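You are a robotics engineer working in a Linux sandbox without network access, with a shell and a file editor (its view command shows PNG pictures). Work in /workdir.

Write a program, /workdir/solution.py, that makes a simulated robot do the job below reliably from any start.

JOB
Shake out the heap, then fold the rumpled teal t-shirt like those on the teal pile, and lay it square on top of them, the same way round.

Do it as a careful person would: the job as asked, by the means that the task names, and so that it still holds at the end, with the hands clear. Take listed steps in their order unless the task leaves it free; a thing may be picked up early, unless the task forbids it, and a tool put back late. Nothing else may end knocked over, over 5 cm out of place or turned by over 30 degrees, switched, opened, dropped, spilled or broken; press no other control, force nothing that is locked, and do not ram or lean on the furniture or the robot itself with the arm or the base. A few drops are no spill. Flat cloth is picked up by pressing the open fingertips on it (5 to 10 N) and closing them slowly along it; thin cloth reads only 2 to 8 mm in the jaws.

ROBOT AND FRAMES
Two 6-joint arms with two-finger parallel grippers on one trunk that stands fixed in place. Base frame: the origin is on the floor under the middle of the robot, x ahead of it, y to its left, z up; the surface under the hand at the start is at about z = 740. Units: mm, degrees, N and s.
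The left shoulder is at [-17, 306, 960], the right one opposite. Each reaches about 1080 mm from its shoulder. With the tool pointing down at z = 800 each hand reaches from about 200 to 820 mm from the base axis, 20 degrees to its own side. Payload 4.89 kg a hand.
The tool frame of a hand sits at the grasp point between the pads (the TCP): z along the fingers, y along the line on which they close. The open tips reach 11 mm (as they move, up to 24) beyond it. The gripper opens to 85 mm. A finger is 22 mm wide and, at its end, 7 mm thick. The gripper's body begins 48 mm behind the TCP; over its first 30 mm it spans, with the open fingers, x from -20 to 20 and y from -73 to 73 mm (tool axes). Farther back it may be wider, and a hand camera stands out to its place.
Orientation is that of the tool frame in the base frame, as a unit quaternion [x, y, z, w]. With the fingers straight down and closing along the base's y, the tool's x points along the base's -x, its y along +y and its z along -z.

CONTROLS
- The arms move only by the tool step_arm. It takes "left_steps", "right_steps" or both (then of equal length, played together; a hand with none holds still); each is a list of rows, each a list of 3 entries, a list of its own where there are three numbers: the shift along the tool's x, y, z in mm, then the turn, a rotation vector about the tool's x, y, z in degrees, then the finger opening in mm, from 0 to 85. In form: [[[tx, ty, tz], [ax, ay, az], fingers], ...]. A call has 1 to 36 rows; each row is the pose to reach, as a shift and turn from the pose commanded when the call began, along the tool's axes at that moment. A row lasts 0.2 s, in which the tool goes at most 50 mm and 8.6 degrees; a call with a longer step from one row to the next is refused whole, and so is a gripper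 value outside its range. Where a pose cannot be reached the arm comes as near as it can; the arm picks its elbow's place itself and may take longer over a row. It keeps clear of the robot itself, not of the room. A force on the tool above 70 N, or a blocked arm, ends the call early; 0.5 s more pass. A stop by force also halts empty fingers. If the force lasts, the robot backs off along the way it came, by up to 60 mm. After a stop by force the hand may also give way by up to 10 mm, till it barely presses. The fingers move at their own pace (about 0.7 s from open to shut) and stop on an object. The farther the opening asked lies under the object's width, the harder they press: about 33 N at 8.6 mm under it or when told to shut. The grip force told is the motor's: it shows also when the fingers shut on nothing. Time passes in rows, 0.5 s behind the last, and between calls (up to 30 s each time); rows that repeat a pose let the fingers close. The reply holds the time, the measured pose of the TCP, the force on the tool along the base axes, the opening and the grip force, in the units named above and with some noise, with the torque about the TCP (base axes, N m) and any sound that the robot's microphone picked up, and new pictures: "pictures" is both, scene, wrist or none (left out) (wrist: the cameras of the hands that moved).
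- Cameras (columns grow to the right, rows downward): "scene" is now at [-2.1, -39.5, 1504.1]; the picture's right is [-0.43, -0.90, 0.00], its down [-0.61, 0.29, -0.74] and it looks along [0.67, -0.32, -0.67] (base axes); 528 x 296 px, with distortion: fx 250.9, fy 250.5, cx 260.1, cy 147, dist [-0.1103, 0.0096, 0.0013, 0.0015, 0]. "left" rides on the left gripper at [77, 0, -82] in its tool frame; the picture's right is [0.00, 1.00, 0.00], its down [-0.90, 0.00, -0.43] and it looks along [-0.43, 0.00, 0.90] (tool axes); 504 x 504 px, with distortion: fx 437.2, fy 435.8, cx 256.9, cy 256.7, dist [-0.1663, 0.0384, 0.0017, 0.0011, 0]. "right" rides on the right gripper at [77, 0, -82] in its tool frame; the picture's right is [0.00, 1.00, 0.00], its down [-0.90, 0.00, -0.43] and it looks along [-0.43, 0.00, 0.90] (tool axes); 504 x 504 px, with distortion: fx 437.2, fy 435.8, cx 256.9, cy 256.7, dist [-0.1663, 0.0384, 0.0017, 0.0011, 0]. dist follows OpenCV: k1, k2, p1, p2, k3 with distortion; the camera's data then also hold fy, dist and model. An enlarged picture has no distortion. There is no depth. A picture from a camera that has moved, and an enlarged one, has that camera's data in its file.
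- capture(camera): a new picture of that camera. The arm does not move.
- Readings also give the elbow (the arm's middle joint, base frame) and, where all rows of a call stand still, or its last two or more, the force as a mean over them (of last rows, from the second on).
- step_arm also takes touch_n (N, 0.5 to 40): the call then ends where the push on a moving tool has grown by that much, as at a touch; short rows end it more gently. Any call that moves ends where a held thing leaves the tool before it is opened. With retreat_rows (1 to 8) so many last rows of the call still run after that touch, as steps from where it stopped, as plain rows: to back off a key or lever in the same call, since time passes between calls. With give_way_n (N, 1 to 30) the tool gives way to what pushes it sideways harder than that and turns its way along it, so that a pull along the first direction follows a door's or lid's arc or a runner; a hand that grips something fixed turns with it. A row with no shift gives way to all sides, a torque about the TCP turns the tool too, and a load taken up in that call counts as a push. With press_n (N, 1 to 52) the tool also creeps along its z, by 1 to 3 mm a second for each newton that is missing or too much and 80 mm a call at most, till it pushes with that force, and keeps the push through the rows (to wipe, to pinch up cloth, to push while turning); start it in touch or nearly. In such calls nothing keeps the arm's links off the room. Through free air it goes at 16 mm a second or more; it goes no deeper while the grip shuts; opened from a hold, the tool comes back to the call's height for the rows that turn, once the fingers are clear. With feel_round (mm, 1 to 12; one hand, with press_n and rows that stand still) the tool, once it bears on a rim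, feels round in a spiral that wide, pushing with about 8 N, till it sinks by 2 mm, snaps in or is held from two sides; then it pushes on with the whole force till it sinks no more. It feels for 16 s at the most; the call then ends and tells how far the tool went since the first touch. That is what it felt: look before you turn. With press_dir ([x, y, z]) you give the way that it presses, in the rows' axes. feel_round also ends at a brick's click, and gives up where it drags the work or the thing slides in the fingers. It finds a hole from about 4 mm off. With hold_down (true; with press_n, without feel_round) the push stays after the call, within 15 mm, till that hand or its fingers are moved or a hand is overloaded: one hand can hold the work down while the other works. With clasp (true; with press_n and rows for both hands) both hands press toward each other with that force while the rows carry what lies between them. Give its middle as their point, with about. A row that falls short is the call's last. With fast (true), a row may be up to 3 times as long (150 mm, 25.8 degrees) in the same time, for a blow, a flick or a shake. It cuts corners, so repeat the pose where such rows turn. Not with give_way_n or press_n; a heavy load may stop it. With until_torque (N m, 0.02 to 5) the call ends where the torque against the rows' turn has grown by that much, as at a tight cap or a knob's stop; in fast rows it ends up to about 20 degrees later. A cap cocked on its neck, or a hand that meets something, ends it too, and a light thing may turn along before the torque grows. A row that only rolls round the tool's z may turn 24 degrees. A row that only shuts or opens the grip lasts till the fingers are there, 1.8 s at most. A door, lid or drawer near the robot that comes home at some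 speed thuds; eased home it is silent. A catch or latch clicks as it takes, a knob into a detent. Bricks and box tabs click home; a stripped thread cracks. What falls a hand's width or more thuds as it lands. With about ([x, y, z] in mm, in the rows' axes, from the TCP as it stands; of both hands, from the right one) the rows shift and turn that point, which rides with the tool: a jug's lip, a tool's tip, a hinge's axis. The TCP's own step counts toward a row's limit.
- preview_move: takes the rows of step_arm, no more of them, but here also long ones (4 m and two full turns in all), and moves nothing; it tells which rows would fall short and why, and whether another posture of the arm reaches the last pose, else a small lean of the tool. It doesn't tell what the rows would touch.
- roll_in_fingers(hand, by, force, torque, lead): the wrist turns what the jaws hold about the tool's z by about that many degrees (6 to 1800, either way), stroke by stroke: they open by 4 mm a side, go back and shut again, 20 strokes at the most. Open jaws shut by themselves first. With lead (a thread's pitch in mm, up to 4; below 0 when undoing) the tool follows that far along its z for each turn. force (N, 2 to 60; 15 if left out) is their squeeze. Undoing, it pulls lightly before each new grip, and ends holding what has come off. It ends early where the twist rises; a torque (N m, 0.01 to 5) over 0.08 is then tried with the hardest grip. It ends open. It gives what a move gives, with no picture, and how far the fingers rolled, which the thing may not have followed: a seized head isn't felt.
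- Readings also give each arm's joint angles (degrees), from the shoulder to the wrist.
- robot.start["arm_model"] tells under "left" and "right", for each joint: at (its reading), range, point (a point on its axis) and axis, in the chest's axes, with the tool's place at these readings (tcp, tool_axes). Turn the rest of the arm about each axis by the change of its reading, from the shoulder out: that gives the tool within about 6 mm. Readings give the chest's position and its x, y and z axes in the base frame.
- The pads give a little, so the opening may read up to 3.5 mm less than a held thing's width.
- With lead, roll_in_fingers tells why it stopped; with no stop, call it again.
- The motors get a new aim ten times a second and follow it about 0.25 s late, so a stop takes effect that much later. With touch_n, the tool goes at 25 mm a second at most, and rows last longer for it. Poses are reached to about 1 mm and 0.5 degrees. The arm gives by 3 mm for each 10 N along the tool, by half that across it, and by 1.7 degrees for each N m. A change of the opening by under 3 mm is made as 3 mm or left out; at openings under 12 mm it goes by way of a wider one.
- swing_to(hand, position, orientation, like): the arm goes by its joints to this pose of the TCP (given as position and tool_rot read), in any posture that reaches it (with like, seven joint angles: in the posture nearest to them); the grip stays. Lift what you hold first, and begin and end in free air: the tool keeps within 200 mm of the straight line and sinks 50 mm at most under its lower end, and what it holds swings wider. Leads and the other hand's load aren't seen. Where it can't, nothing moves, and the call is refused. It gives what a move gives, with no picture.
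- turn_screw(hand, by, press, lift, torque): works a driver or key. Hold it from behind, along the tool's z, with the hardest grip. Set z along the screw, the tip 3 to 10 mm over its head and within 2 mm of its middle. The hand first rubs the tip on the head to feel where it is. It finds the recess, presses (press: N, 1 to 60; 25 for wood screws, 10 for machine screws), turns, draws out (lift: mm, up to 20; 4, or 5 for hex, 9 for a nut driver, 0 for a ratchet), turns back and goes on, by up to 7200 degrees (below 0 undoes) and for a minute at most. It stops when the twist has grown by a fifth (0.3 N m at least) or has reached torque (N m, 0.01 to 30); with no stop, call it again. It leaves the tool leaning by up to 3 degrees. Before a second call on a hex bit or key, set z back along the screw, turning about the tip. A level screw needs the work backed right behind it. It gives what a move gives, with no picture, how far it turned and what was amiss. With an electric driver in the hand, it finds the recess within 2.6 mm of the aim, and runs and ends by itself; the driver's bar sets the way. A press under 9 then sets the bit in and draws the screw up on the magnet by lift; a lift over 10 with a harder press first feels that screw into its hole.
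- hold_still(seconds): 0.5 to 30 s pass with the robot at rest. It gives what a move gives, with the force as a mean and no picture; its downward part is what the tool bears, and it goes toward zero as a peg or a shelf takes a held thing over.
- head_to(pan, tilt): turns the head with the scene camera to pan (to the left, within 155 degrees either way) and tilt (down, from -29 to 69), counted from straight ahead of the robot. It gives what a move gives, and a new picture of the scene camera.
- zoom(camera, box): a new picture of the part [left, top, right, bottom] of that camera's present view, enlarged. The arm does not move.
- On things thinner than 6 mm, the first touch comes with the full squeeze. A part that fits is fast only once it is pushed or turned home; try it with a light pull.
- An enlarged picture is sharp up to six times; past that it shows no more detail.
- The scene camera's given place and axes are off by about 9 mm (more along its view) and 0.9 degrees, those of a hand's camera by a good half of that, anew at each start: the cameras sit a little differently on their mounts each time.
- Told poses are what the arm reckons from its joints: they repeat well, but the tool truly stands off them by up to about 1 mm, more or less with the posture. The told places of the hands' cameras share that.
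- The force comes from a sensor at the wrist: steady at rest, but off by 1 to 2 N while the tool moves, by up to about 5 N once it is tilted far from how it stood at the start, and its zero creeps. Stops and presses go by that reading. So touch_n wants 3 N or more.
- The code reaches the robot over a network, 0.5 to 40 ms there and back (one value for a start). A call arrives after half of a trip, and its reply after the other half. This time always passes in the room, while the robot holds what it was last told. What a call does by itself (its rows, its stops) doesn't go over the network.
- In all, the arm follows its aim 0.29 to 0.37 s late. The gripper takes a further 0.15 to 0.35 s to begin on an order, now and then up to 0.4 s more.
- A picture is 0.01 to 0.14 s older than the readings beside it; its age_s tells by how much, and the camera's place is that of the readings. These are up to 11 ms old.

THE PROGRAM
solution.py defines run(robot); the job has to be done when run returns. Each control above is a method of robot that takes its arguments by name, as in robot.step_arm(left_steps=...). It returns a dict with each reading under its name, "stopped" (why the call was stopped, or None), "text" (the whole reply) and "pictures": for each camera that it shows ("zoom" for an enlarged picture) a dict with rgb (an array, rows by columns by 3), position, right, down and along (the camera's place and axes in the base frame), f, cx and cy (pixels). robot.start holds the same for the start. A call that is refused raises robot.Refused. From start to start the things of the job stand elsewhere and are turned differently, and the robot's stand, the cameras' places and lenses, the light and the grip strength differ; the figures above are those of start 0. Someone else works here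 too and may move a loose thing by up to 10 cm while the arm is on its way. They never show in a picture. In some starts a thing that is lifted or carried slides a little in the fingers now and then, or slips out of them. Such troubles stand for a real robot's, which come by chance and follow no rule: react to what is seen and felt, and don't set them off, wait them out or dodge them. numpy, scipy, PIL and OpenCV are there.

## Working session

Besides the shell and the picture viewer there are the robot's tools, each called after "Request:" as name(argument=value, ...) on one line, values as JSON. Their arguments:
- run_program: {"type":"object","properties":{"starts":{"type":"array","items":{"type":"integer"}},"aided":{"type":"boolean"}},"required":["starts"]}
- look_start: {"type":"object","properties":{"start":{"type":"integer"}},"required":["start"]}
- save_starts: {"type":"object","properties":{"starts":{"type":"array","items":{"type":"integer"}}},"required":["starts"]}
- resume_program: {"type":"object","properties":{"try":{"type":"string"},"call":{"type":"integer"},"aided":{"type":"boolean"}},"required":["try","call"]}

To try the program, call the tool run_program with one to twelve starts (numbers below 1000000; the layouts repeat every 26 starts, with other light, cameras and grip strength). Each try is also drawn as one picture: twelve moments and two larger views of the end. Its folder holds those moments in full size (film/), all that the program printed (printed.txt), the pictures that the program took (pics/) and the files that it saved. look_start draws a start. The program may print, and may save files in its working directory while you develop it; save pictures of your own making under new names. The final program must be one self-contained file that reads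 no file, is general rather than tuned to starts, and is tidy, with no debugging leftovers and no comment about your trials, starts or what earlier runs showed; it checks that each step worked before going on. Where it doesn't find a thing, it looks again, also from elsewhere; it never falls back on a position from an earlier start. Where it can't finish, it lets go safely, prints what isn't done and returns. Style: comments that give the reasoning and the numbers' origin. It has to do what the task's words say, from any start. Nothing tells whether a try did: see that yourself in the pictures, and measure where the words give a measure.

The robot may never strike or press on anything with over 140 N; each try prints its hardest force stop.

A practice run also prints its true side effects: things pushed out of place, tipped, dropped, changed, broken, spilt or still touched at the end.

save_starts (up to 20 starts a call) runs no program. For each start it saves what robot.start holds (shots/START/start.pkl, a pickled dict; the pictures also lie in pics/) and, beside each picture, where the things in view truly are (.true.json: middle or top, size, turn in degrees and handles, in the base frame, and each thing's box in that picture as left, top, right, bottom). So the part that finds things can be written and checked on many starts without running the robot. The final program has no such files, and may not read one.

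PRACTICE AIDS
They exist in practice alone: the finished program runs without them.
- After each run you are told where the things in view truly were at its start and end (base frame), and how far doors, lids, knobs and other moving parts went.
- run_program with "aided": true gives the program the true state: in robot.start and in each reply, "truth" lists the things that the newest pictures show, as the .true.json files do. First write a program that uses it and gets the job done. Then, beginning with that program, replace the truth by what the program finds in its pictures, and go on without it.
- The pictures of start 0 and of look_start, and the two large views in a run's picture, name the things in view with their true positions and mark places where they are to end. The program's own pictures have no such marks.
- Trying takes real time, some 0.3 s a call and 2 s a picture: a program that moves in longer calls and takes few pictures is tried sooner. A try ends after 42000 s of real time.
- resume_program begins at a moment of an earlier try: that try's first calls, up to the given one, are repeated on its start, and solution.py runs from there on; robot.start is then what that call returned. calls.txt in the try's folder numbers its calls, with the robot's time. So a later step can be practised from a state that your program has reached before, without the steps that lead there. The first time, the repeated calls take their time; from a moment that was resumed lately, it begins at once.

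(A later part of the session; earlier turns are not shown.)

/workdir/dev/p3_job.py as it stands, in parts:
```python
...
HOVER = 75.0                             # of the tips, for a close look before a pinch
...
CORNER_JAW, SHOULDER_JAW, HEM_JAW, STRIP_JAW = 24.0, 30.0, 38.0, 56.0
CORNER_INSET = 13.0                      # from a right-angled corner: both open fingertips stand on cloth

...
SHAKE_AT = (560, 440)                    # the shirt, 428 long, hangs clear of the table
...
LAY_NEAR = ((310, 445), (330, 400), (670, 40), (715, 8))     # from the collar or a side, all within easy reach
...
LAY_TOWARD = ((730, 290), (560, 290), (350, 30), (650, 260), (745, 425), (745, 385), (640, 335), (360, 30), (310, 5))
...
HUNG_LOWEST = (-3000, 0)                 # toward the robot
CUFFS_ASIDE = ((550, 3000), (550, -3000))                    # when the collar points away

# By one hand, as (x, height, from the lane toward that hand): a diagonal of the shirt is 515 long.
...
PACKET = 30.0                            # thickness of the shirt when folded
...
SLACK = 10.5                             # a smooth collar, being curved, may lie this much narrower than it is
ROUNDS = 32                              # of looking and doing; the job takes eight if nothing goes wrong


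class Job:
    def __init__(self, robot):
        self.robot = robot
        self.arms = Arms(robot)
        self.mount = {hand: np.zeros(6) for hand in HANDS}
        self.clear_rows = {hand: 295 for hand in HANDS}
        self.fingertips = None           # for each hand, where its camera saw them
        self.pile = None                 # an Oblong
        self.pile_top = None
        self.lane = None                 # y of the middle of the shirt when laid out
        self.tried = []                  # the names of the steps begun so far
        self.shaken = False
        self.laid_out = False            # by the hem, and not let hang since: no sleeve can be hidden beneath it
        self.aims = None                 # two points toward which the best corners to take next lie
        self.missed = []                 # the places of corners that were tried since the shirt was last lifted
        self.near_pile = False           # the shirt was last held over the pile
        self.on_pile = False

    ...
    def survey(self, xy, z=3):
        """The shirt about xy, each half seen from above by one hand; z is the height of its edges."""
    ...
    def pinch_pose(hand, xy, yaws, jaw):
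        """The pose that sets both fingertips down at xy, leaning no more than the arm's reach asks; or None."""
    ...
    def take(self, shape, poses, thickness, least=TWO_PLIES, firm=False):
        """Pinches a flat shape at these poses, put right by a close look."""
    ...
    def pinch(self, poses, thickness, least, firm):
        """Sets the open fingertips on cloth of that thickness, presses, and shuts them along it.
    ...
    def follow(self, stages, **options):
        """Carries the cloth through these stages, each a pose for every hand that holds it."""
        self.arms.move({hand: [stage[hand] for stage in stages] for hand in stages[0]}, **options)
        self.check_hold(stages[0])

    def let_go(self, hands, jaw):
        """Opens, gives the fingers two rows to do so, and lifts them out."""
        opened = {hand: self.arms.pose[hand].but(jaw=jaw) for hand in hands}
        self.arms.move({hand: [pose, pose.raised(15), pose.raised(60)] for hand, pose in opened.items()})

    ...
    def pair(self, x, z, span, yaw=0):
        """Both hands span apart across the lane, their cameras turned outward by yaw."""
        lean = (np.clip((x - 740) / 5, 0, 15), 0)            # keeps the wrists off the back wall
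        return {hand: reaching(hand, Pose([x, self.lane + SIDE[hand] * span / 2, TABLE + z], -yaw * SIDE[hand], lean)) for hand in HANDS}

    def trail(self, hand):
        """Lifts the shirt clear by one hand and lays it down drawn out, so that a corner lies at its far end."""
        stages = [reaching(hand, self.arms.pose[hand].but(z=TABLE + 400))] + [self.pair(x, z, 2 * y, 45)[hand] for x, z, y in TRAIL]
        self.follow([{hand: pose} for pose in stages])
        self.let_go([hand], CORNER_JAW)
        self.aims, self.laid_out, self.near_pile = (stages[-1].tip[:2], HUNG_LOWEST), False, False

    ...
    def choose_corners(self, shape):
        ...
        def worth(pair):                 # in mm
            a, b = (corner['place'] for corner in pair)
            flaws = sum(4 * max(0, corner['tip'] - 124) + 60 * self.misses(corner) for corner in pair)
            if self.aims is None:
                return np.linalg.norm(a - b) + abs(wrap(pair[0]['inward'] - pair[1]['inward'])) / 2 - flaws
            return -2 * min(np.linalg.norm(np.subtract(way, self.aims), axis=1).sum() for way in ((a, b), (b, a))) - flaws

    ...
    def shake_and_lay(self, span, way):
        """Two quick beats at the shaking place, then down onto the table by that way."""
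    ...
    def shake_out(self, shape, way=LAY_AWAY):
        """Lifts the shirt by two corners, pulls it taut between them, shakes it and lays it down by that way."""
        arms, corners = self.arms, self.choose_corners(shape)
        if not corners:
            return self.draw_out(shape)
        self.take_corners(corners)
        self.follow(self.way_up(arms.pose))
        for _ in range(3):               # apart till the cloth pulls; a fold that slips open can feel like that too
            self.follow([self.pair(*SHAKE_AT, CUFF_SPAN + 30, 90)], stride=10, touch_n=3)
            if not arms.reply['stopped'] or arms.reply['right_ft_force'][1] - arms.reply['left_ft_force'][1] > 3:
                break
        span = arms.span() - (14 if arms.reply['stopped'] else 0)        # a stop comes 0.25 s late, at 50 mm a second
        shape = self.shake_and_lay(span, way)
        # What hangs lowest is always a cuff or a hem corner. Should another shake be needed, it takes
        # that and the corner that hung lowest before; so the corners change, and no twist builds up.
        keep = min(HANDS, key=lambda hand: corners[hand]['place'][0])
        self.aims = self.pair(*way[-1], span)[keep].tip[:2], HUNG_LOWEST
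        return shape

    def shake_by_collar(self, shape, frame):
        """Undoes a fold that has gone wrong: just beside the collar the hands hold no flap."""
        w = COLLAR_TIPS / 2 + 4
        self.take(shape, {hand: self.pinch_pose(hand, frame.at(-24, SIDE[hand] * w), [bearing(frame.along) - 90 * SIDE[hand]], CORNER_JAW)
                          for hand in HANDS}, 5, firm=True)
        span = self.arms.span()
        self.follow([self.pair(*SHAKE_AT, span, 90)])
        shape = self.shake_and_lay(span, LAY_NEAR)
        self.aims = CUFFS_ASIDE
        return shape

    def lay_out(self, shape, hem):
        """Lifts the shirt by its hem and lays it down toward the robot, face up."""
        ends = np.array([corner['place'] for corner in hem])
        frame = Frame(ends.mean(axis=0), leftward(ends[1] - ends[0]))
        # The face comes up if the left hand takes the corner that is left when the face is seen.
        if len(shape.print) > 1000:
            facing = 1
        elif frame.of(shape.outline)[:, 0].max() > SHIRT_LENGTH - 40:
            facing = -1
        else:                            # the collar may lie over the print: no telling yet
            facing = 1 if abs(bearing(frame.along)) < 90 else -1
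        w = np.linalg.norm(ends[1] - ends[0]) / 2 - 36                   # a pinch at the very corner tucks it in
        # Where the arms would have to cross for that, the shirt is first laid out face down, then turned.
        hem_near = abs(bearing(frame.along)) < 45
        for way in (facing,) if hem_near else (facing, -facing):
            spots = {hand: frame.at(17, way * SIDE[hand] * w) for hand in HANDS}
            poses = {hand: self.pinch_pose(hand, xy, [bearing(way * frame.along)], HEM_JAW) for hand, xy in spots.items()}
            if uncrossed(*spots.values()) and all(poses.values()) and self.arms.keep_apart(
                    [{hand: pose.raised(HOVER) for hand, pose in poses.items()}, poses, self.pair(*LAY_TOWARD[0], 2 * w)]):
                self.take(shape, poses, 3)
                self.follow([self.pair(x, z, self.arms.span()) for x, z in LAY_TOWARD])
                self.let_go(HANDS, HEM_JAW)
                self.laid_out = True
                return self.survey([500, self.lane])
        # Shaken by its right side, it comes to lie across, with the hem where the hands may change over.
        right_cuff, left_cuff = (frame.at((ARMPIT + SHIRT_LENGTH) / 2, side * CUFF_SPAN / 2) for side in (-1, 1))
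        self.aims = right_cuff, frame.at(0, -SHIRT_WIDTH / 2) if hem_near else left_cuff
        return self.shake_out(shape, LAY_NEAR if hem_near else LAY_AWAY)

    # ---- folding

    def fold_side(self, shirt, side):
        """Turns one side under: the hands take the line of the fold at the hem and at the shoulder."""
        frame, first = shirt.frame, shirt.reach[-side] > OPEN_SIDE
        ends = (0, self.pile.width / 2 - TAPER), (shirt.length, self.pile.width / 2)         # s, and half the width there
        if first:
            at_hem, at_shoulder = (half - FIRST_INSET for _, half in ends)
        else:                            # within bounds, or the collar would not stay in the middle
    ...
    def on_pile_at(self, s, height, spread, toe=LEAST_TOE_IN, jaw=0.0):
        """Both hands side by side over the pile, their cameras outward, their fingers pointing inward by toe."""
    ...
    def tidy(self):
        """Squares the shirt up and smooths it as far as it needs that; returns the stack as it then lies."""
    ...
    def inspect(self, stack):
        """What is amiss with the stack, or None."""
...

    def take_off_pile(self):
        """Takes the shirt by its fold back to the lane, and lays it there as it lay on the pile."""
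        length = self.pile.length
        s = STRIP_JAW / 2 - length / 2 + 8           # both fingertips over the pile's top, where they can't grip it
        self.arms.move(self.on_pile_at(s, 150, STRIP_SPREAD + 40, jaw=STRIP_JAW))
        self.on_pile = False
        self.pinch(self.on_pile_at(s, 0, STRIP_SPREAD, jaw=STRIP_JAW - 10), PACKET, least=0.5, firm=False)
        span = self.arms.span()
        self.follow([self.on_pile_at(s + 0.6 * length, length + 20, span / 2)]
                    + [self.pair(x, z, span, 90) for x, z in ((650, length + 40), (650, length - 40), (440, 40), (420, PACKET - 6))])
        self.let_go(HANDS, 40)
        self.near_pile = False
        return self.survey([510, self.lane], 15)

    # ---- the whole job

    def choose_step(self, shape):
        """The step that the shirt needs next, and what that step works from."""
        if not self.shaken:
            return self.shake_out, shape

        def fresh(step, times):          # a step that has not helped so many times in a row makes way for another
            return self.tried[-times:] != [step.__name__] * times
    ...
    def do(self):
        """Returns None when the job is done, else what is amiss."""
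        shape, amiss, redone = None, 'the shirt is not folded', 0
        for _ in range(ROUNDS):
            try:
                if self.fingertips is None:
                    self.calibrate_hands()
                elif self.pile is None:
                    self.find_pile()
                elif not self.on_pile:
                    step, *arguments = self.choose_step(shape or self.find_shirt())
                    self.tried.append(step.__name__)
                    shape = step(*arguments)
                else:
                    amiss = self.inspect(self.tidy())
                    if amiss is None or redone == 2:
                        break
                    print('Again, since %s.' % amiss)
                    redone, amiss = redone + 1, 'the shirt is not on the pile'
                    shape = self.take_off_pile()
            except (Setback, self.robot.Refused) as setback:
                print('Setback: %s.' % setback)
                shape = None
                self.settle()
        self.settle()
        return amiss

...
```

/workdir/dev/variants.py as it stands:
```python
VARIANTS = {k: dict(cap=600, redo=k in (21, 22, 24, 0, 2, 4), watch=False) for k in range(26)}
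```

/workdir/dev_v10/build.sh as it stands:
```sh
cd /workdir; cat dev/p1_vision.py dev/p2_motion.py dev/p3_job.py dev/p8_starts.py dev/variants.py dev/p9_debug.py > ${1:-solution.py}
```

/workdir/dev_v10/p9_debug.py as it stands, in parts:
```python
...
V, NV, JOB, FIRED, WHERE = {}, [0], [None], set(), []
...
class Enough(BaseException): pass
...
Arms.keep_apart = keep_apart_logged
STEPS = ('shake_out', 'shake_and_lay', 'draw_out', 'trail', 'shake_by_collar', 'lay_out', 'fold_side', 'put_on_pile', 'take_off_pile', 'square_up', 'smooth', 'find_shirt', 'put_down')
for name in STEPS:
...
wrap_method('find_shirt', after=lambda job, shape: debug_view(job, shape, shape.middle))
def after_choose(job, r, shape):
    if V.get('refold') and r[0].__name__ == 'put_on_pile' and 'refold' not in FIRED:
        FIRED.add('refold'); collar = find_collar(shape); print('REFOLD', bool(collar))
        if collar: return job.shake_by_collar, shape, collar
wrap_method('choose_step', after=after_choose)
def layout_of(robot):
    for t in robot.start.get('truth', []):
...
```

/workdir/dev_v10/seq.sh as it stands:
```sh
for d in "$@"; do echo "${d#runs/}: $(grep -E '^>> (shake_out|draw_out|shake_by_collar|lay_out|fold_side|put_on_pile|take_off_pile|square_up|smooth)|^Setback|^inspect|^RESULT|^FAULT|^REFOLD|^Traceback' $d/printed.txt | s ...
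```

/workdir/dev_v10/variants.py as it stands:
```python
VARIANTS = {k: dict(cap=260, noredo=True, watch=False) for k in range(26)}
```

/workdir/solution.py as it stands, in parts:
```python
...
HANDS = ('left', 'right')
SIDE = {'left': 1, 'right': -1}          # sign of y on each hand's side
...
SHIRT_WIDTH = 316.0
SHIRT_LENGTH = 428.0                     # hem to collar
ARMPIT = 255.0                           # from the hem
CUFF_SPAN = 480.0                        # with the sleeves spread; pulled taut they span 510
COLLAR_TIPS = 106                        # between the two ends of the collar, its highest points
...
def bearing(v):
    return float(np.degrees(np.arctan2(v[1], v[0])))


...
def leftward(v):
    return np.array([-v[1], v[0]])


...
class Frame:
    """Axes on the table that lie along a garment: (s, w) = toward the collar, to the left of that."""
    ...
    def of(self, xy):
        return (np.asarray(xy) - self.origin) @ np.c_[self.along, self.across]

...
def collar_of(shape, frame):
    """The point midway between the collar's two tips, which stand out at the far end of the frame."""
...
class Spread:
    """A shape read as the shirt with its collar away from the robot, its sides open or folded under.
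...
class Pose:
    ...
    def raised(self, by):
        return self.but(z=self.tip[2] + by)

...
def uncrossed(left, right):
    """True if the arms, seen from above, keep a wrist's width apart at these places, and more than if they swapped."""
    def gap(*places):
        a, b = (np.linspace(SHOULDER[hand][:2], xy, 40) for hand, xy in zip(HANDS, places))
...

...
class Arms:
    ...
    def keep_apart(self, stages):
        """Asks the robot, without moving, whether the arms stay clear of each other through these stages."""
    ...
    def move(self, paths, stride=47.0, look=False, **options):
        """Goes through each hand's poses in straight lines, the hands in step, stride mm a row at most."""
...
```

View /workdir/view/a.png

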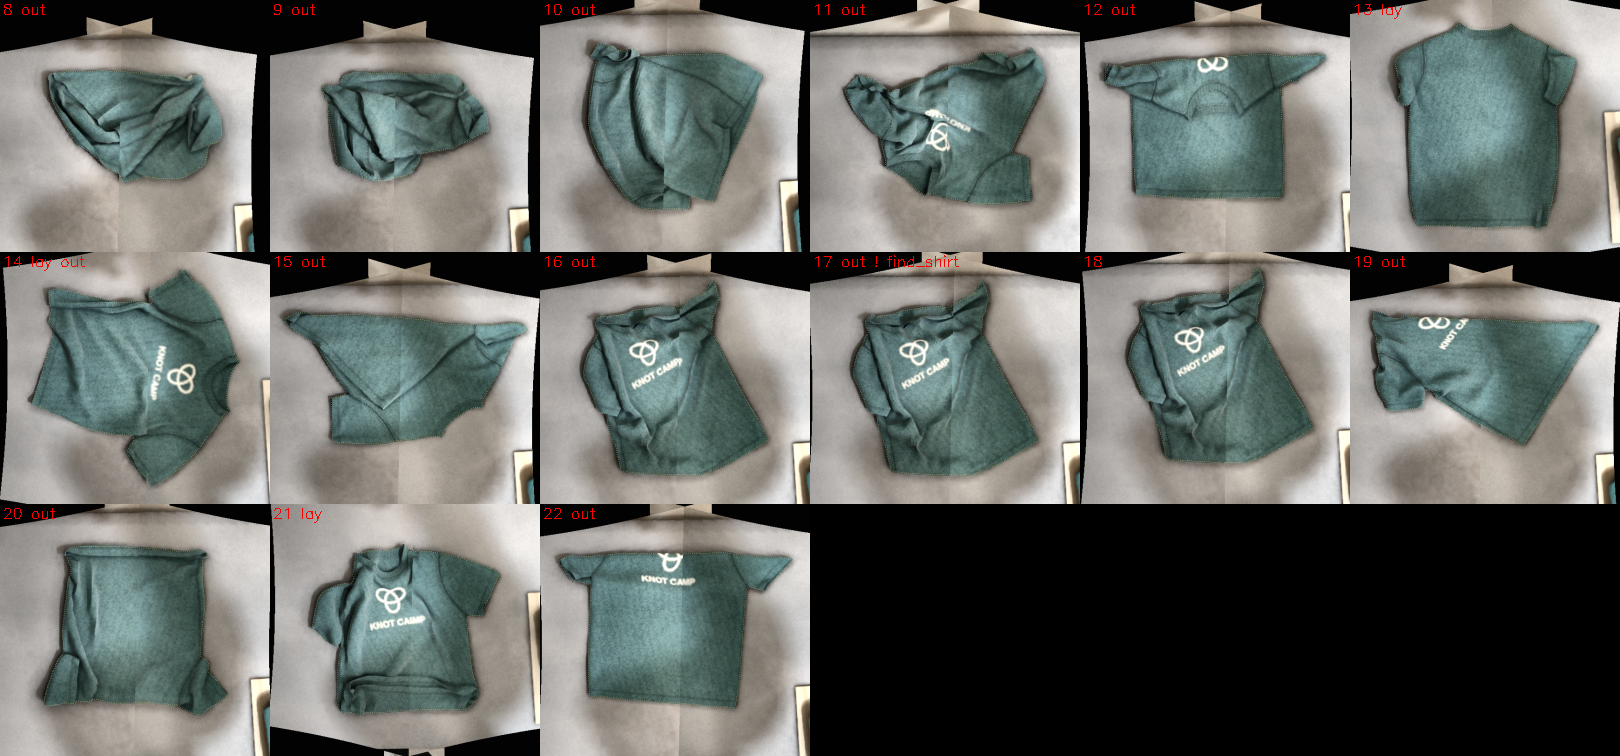

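View /workdir/view/b.png

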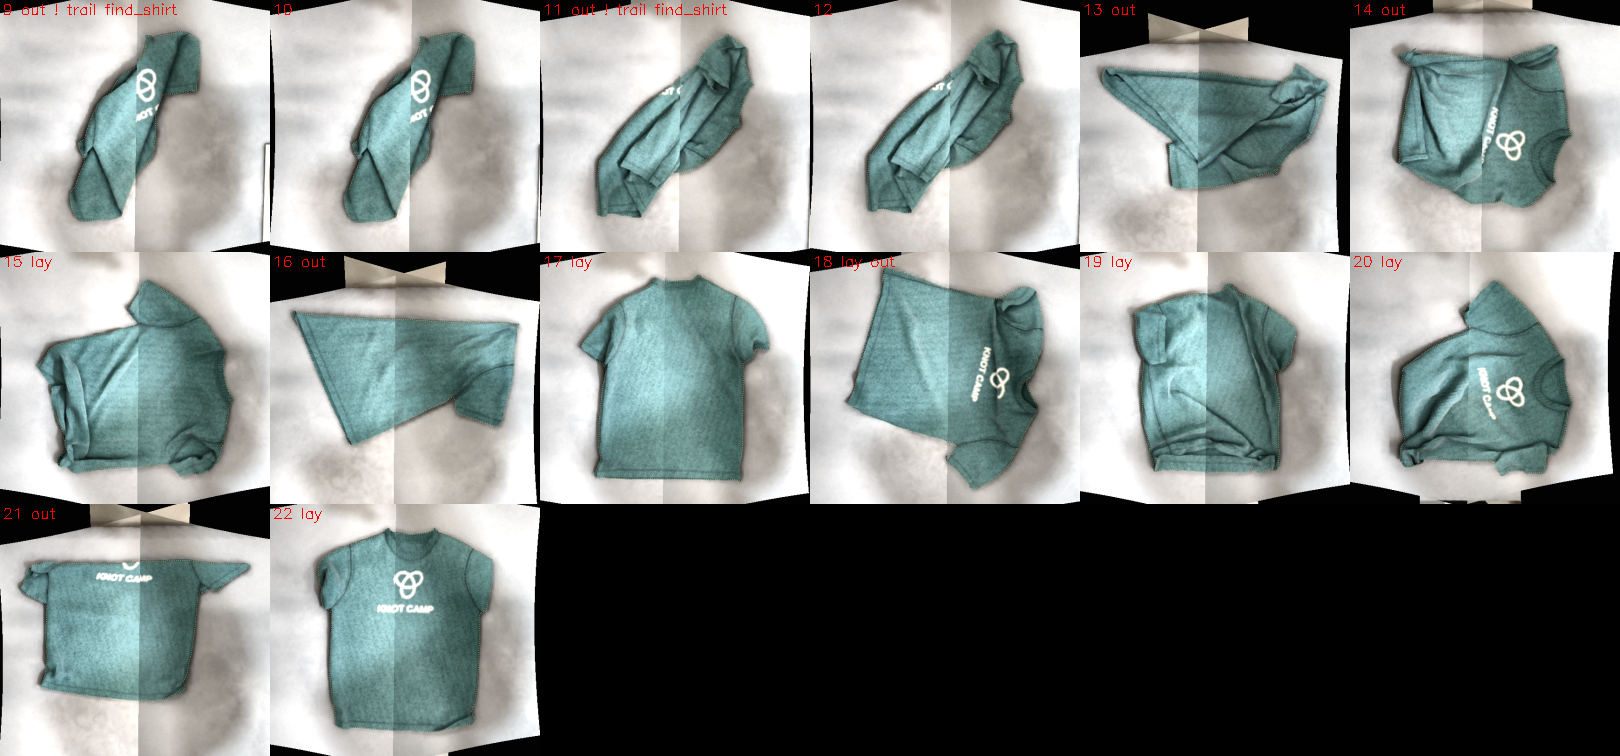

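```bash
cd /workdir; rm -rf dev_v11; cp -r dev dev_v11; python3 - <<'E'
p='dev/p3_job.py'; s=open(p).read()
def sub(a,b):
    global s
    assert s.count(a)==1,(s.count(a),a); s=s.replace(a,b)
sub("""CUFFS_ASIDE = ((550, 3000), (550, -3000))                    # when the collar points away
""","""CUFFS_ASIDE = ((550, 3000), (550, -3000))                    # for the left and right hand, when the collar points away
CUFFS_ACROSS = ((3000, -2000), (-3000, -1000))               # when it points to the right
""")
sub("self.aims = None                 # two points toward which the best corners to take next lie",
    "self.aims = None                 # toward which the best corners for the two hands lie; a pair of points, or several")
sub("self.aims, self.laid_out, self.near_pile = (stages[-1].tip[:2], HUNG_LOWEST), False, False",
    "self.aims, self.laid_out, self.near_pile = either_way(stages[-1].tip[:2], HUNG_LOWEST), False, False")
sub("return -2 * min(np.linalg.norm(np.subtract(way, self.aims), axis=1).sum() for way in ((a, b), (b, a))) - flaws",
    "return -2 * np.linalg.norm(np.subtract((a, b), self.aims), axis=-1).sum(axis=-1).min() - flaws")
sub("self.aims = self.pair(*way[-1], span)[keep].tip[:2], HUNG_LOWEST","self.aims = either_way(self.pair(*way[-1], span)[keep].tip[:2], HUNG_LOWEST)")
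sub("\n\nclass Job:\n","\n\ndef either_way(a, b):\n    return (a, b), (b, a)\n\n\nclass Job:\n")
old=s[s.index("    def shake_by_collar(self"):s.index("    # ---- folding")]
new='''    def shake_by_collar(self, shape, frame):
        """Undoes a fold that has gone wrong: just beside the collar the hands hold no flap."""
        self.take(shape, {hand: self.pinch_pose(hand, frame.at(-BELOW_COLLAR, SIDE[hand] * BESIDE_COLLAR),
                                                [bearing(frame.along) - 90 * SIDE[hand]], CORNER_JAW) for hand in HANDS}, 5, firm=True)
        return self.shake_open([])

    def shake_open(self, way_up):
        """Shakes the folds out of a shirt that is held beside its collar."""
        span = self.arms.span()
        self.follow(way_up + [self.pair(*SHAKE_AT, span, 90)])
        shape = self.shake_and_lay(span, LAY_NEAR)
        self.aims = CUFFS_ASIDE
        return shape

    def lay_out(self, shape, hem):
        """Lifts the shirt by its hem and lays it down toward the robot, face up."""
        ends = np.array([corner['place'] for corner in hem])
        frame = Frame(ends.mean(axis=0), leftward(ends[1] - ends[0]))
        if len(shape.print) > 1000:
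            facings = [1]
        elif self.laid_out or frame.of(shape.outline)[:, 0].max() > SHIRT_LENGTH - 40:
            facings = [-1]
        else:                            # the collar may lie over the print: no telling yet
            facings = [1, -1]
        w = np.linalg.norm(ends[1] - ends[0]) / 2 - 36                   # a pinch at the very corner tucks it in
        for facing in facings:
            # The face comes up if the left hand takes the corner that is left when the face is seen.
            spots = {hand: frame.at(17, facing * SIDE[hand] * w) for hand in HANDS}
            poses = {hand: self.pinch_pose(hand, xy, [bearing(facing * frame.along)], HEM_JAW) for hand, xy in spots.items()}
            if uncrossed(*spots.values()) and all(poses.values()) and self.arms.keep_apart(
                    [{hand: pose.raised(HOVER) for hand, pose in poses.items()}, poses, self.pair(*LAY_TOWARD[0], 2 * w)]):
                self.take(shape, poses, 3)
                self.follow([self.pair(x, z, self.arms.span()) for x, z in LAY_TOWARD])
                self.let_go(HANDS, HEM_JAW)
                self.laid_out = True
                return self.survey([500, self.lane])
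        return self.turn(shape, frame, facings[0])

    def turn(self, shape, frame, facing):
        """Where the hands can't take the hem the right way round, they shake the shirt by its cuffs to bring it so."""
        self.aims = [frame.at((ARMPIT + SHIRT_LENGTH) / 2, facing * SIDE[hand] * CUFF_SPAN / 2) for hand in HANDS]
        if not uncrossed(*self.aims):    # first by one side, which lays it face up with the collar to the right
            self.aims = frame.at(0, facing * SHIRT_WIDTH / 2), self.aims[0]
            shape = self.shake_out(shape, LAY_NEAR)
            self.aims = CUFFS_ACROSS
        return self.shake_out(shape)

'''
s=s.replace(old,new)
old=s[s.index("    def take_off_pile(self"):s.index("    # ---- the whole job")]
new='''    def take_off_pile(self, stack):
        """Takes the shirt beside its collar, peels it off the pile, first one half, then the other, and shakes it open."""
        s, middle = np.clip(self.pile.frame.of(collar_of(stack, self.pile.frame)), [90, -25], [125, 25]) - [OFF_BELOW, 0]

        def at(s, height, jaw=0.0, out=0):
            return {hand: self.on_pile_at(s, height, BESIDE_COLLAR + SIDE[hand] * middle + out, jaw=jaw)[hand] for hand in HANDS}

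        self.arms.move(at(s, 150, CORNER_JAW, 30))
        self.on_pile = False
        self.pinch(at(s, 0, CORNER_JAW), PACKET, least=0.5, firm=True)
        return self.shake_open([at(0, 0.45 * SHIRT_LENGTH), at(s, SHIRT_LENGTH - 30)])

'''
s=s.replace(old,new)
sub("CORNER_INSET = 13.0 ","BELOW_COLLAR, BESIDE_COLLAR = 24.0, COLLAR_TIPS / 2 + 4      # a pinch there is above the shoulder that is folded under\nOFF_BELOW = 24.0\nCORNER_INSET = 13.0 ")
sub("""                    amiss = self.inspect(self.tidy())
""","""                    stack = self.tidy()
                    amiss = self.inspect(stack)
""")
sub("shape = self.take_off_pile()","shape = self.take_off_pile(stack)")
sub("ROUNDS = 32 ","ROUNDS = 50 ")
open(p,'w').write(s)
p='dev/p9_debug.py'; s=open(p).read()
sub("'square_up', 'smooth', 'find_shirt', 'put_down')","'square_up', 'smooth', 'find_shirt', 'put_down', 'turn')")
sub("def after_choose(job, r, shape):\n","""def after_choose(job, r, shape):
    if r[0].__name__ == 'fold_side':
        if V.get('turn') and 'turn' not in FIRED:
            FIRED.add('turn'); return job.turn, shape, Spread(shape).frame, -1
        if V.get('stop') and 'redo' in FIRED: print('READY'); raise Enough()
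""")
open(p,'w').write(s)
E
sed -i 's/|square_up|smooth)/|square_up|smooth|turn)/' dev/seq.sh
echo "VARIANTS = {k: dict(cap=520, redo=True, turn=True, stop=True, OFF_BELOW=24.0 if k % 2 else 55.0, watch=False) for k in range(26)}" > dev/variants.py; sh dev/build.sh; python3 dev/mock.py solution.py 3 2>&1 | grep -v '^ *$' | grep -E '^>>|RESULT|Setback|Error|Trace|READY' | cut -c1-100 | tr '\n' ';'; sed -n 1,60p dev/mock.py | cut -c1-200 | head -50
```

```text
>> find_shirt t 17.6;>> shake_out t 21.8;>> shake_and_lay t 35.7;>> lay_out t 44.7;>> turn t 65.4 -1;>> shake_out t 65.4;>> shake_and_lay t 80.5;>> shake_out t 90.5;>> shake_and_lay t 100.9;>> shake_by_collar t 111.2;>> shake_and_lay t 118.4;Setback: the shirt is not where it was laid.;>> put_down t 128.4 True;>> find_shirt t 132.6;Setback: the shirt is not in sight.;>> put_down t 133.3 True;>> find_shirt t 135.3;Setback: the shirt is not in sight.;>> put_down t 136.0 True;>> find_shirt t 138.0;Setback: the shirt is not in sight.;>> put_down t 138.7 True;>> find_shirt t 140.7;Setback: the shirt is not in sight.;>> put_down t 141.4 True;>> find_shirt t 143.4;Setback: the shirt is not in sight.;>> put_down t 144.1 True;>> find_shirt t 146.1;Setback: the shirt is not in sight.;>> put_down t 146.8 True;>> find_shirt t 148.8;Setback: the shirt is not in sight.;>> put_down t 149.5 True;>> find_shirt t 151.5;Setback: the shirt is not in sight.;>> put_down t 152.2 True;>> find_shirt t 154.2;Setback: the shirt is not in sight.;>> put_down t 154.9 True;>> find_shirt t 156.9;Setback: the shirt is not in sight.;>> put_down t 157.6 True;>> find_shirt t 159.6;Setback: the shirt is not in sight.;>> put_down t 160.3 True;>> find_shirt t 162.3;Setback: the shirt is not in sight.;>> put_down t 163.0 True;>> find_shirt t 165.0;Setback: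 the shirt is not in sight.;>> put_down t 165.7 True;>> find_shirt t 167.7;Setback: the shirt is not in sight.;>> put_down t 168.4 True;>> find_shirt t 170.4;Setback: the shirt is not in sight.;>> put_down t 171.1 True;>> find_shirt t 173.1;Setback: the shirt is not in sight.;>> put_down t 173.8 True;>> find_shirt t 175.8;Setback: the shirt is not in sight.;>> put_down t 176.5 True;>> find_shirt t 178.5;Setback: the shirt is not in sight.;>> put_down t 179.2 True;>> find_shirt t 181.2;Setback: the shirt is not in sight.;>> put_down t 181.9 True;>> find_shirt t 183.9;Setback: the shirt is not in sight.;>> put_down t 184.6 True;>> find_shirt t 186.6;Setback: the shirt is not in sight.;>> put_down t 187.3 True;>> find_shirt t 189.3;Setback: the shirt is not in sight.;>> put_down t 190.0 True;>> find_shirt t 192.0;Setback: the shirt is not in sight.;>> put_down t 192.7 True;>> find_shirt t 194.7;Setback: the shirt is not in sight.;>> put_down t 195.4 True;>> find_shirt t 197.4;Setback: the shirt is not in sight.;>> put_down t 198.1 True;>> find_shirt t 200.1;Setback: the shirt is not in sight.;>> put_down t 200.8 True;>> find_shirt t 202.8;Setback: the shirt is not in sight.;>> put_down t 203.5 True;>> find_shirt t 205.5;Setback: the shirt is not in sight.;>> put_down t 206.2 True;>> find_shirt t 208.2;Setback: the shirt is not in sight.;>> put_down t 208.9 True;>> find_shirt t 210.9;Setback: the shirt is not in sight.;>> put_down t 211.6 True;>> find_shirt t 213.6;Setback: the shirt is not in sight.;>> put_down t 214.3 True;>> find_shirt t 216.3;Setback: the shirt is not in sight.;>> put_down t 217.0 True;>> find_shirt t 219.0;Setback: the shirt is not in sight.;>> put_down t 219.7 True;>> find_shirt t 221.7;Setback: the shirt is not in sight.;>> put_down t 222.4 True;>> find_shirt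 t 224.4;Setback: the shirt is not in sight.;>> put_down t 225.1 True;>> find_shirt t 227.1;Setback: the shirt is not in sight.;>> put_down t 227.8 True;>> find_shirt t 229.8;Setback: the shirt is not in sight.;>> put_down t 230.5 True;>> find_shirt t 232.5;Setback: the shirt is not in sight.;>> put_down t 233.2 True;>> find_shirt t 235.2;Setback: the shirt is not in sight.;>> put_down t 235.9 True;>> find_shirt t 237.9;Setback: the shirt is not in sight.;>> put_down t 238.6 True;>> find_shirt t 240.6;Setback: the shirt is not in sight.;>> put_down t 241.3 True;>> find_shirt t 243.3;Setback: the shirt is not in sight.;>> put_down t 244.0 True;>> find_shirt t 246.0;Setback: the shirt is not in sight.;>> put_down t 246.7 True;>> find_shirt t 248.7;Setback: the shirt is not in sight.;>> put_down t 249.4 True;>> put_down t 251.4 True;RESULT the shirt is not folded;"""Kinematic stand-in for the robot with a scripted flat shirt: only to catch coding errors."""
import sys,os,pickle,json,numpy as np,cv2,importlib.util
from scipy.spatial.transform import Rotation as Rot
sp=importlib.util.spec_from_file_location('sol',sys.argv[1]); S=importlib.util.module_from_spec(sp); sp.loader.exec_module(S)
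class Refused(Exception): pass
half=[(0,160),(255,160),(250,205),(325,240),(385,130),(408,60),(428,50)]
FLAT=np.array(half+[(s,-w) for s,w in half[::-1]],float)
HEAP=np.array([(36,-123),(101,-70),(85,-50),(100,-20),(110,20),(90,55),(42,77),(-60,106),(-72,75),(-95,64),(-85,40),(-100,10),(-72,-30),(-55,-80),(-27,-98),(5,-92)],float)
class Robot:
    Refused=Refused
    def __init__(s,k):
        s.start=pickle.load(open(f'/workdir/shots/{k}/start.pkl','rb')); s.t=0; s.n=0
        T=json.load(open(f'/workdir/shots/{k}/pics/000_scene.true.json'))['things']
        s.start['truth']=T; s.pile=T[1]; c=np.array(T[0]['centre'][:2]); th=S.bearing(np.array(T[0]['neck'][:2])-c)+22
        s.poly=c+HEAP@Rot.from_euler('z',th,degrees=True).as_matrix()[:2,:2].T
        s.p={h:np.array(s.start[h+'_position']) for h in S.HANDS}; s.r={h:Rot.from_quat(s.start[h+'_tool_rot']) for h in S.HANDS}; s.j={h:85 for h in S.HANDS}
        s.stage=0; s.empty=set()
        s.fing={h:s.start['pictures'][h]['rgb'] for h in S.HANDS}
    def render(s,c,hand=None):
        H,W=(504,504) if hand else (296,528)
        im=np.full((H,W,3),(135,130,132),np.uint8); cam=S.Camera(dict(c,rgb=im))
        def fill(P,z,col):
            P=np.concatenate([np.linspace(a,b,30) for a,b in zip(P,np.roll(P,-1,0))]); u,v=cam.pixels(np.c_[P,np.full(len(P),z)]); ok=u!=-9
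            if ok.sum()>3: cv2.fillPoly(im,[(np.c_[u,v][ok]*16).astype(np.int32)],col,cv2.LINE_AA,4)
        if s.poly is not None: fill(s.poly,743,(40,105,110))
        if s.poly is not None and s.stage>1: fill(np.array([(560,s.y-55),(585,s.y-55),(585,s.y+55),(560,s.y+55)]),743,(200,195,170))
        f=S.Frame(s.pile['centre'][:2],S.unit(s.pile['yaw']+90))
        fill(np.array([f.at(*q) for q in [(-114,-94),(88,-94),(114,-50),(114,50),(88,94),(-114,94)]]),788,(40,105,110))
        for q in ([(-62,-55),(-50,-55),(-50,55),(-62,55)],[(-35,-10),(15,-25),(15,25),(-35,10)]): fill(np.array([f.at(*x) for x in q]),788,(200,195,170))
        if hand:
            for x in ([(60,335),(88,335),(100,385),(50,503),(0,503),(0,420)],[(454,335),(426,335),(414,385),(464,503),(503,503),(503,420)]): cv2.fillPoly(im,[np.array(x)],(20,20,20))
        return dict(c,rgb=im)
    def hcam(s,h):
        r=s.r[h]; return s.render(dict(position=s.p[h]+r.apply([77,0,-82]),right=r.apply([0,1,0]),down=r.apply([-.903,0,-.43]),along=r.apply([-.43,0,.903]),f=437.2,fy=435.8,cx=256.9,cy=256.7,dist=[-.1
    def rep(s,pics={}):
        d=dict(t=s.t,stopped=None,text='',pictures=pics)
        for h in S.HANDS: d.update({h+'_position':s.p[h].tolist(),h+'_tool_rot':s.r[h].as_quat().tolist(),h+'_opening':max(0 if h in s.empty else 4,s.j[h]),h+'_ft_force':[0,0,0],h+'_grasp_force':30})
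        return d
    def head_to(s,pan,tilt): return s.rep()
    def hold_still(s,seconds): return s.rep()
    def preview_move(s,**k): return dict(text='every row is in reach',stopped=None)
    def capture(s,camera): return s.rep({camera:s.hcam(camera) if camera!='scene' else s.zoom('scene',[0,0,528,296])['pictures']['zoom']})
    def zoom(s,camera,box):
        k=528/(box[2]-box[0])*.95
        return s.rep({'zoom':s.render(dict(position=[-4,0,1492],right=[0,-1,0],down=[-.766,0,-.643],along=[.643,0,-.766],f=251*k,cx=264+(260-(box[0]+box[2])/2)*k,cy=148+(147-(box[1]+box[3])/2)*k))})
    def release(s):
        s.stage+=1; y=(s.p['left'][1]+s.p['right'][1])/2
        if s.stage==1: s.poly=np.array([(465,y+160),(465,y-160),(690,y-160),(700,y-205),(745,y-255),(750,y-160),(750,y+160),(745,y+255),(700,y+205),(690,y+160)])
        if s.stage==2: s.y=y; s.poly=np.c_[283+FLAT[:,0],y+FLAT[:,1]]
        if s.stage in (3,4):
```

```bash
cd /workdir && cat dev/variants.py && wc -l dev/p*.py solution.py && cat dev/build.sh dev/final.sh
```

```text
VARIANTS = {k: dict(cap=520, redo=True, turn=True, stop=True, OFF_BELOW=24.0 if k % 2 else 55.0, watch=False) for k in range(26)}
   391 dev/p1_vision.py
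   175 dev/p2_motion.py
   678 dev/p3_job.py
     5 dev/p4_run.py
     1 dev/p7_piles.py
     5 dev/p7_states.py
     2 dev/p8_starts.py
   156 dev/p9_debug.py
    29 dev/p9_grid.py
    34 dev/p9_probe.py
    11 dev/p9_resume.py
    18 dev/p9_smooth.py
    24 dev/probe.py
  1403 solution.py
  2932 total
cd /workdir; cat dev/p1_vision.py dev/p2_motion.py dev/p3_job.py dev/p8_starts.py dev/variants.py dev/p9_debug.py > ${1:-solution.py}
cd /workdir; cat dev/p1_vision.py dev/p2_motion.py dev/p3_job.py dev/p4_run.py > ${1:-solution.py}
```

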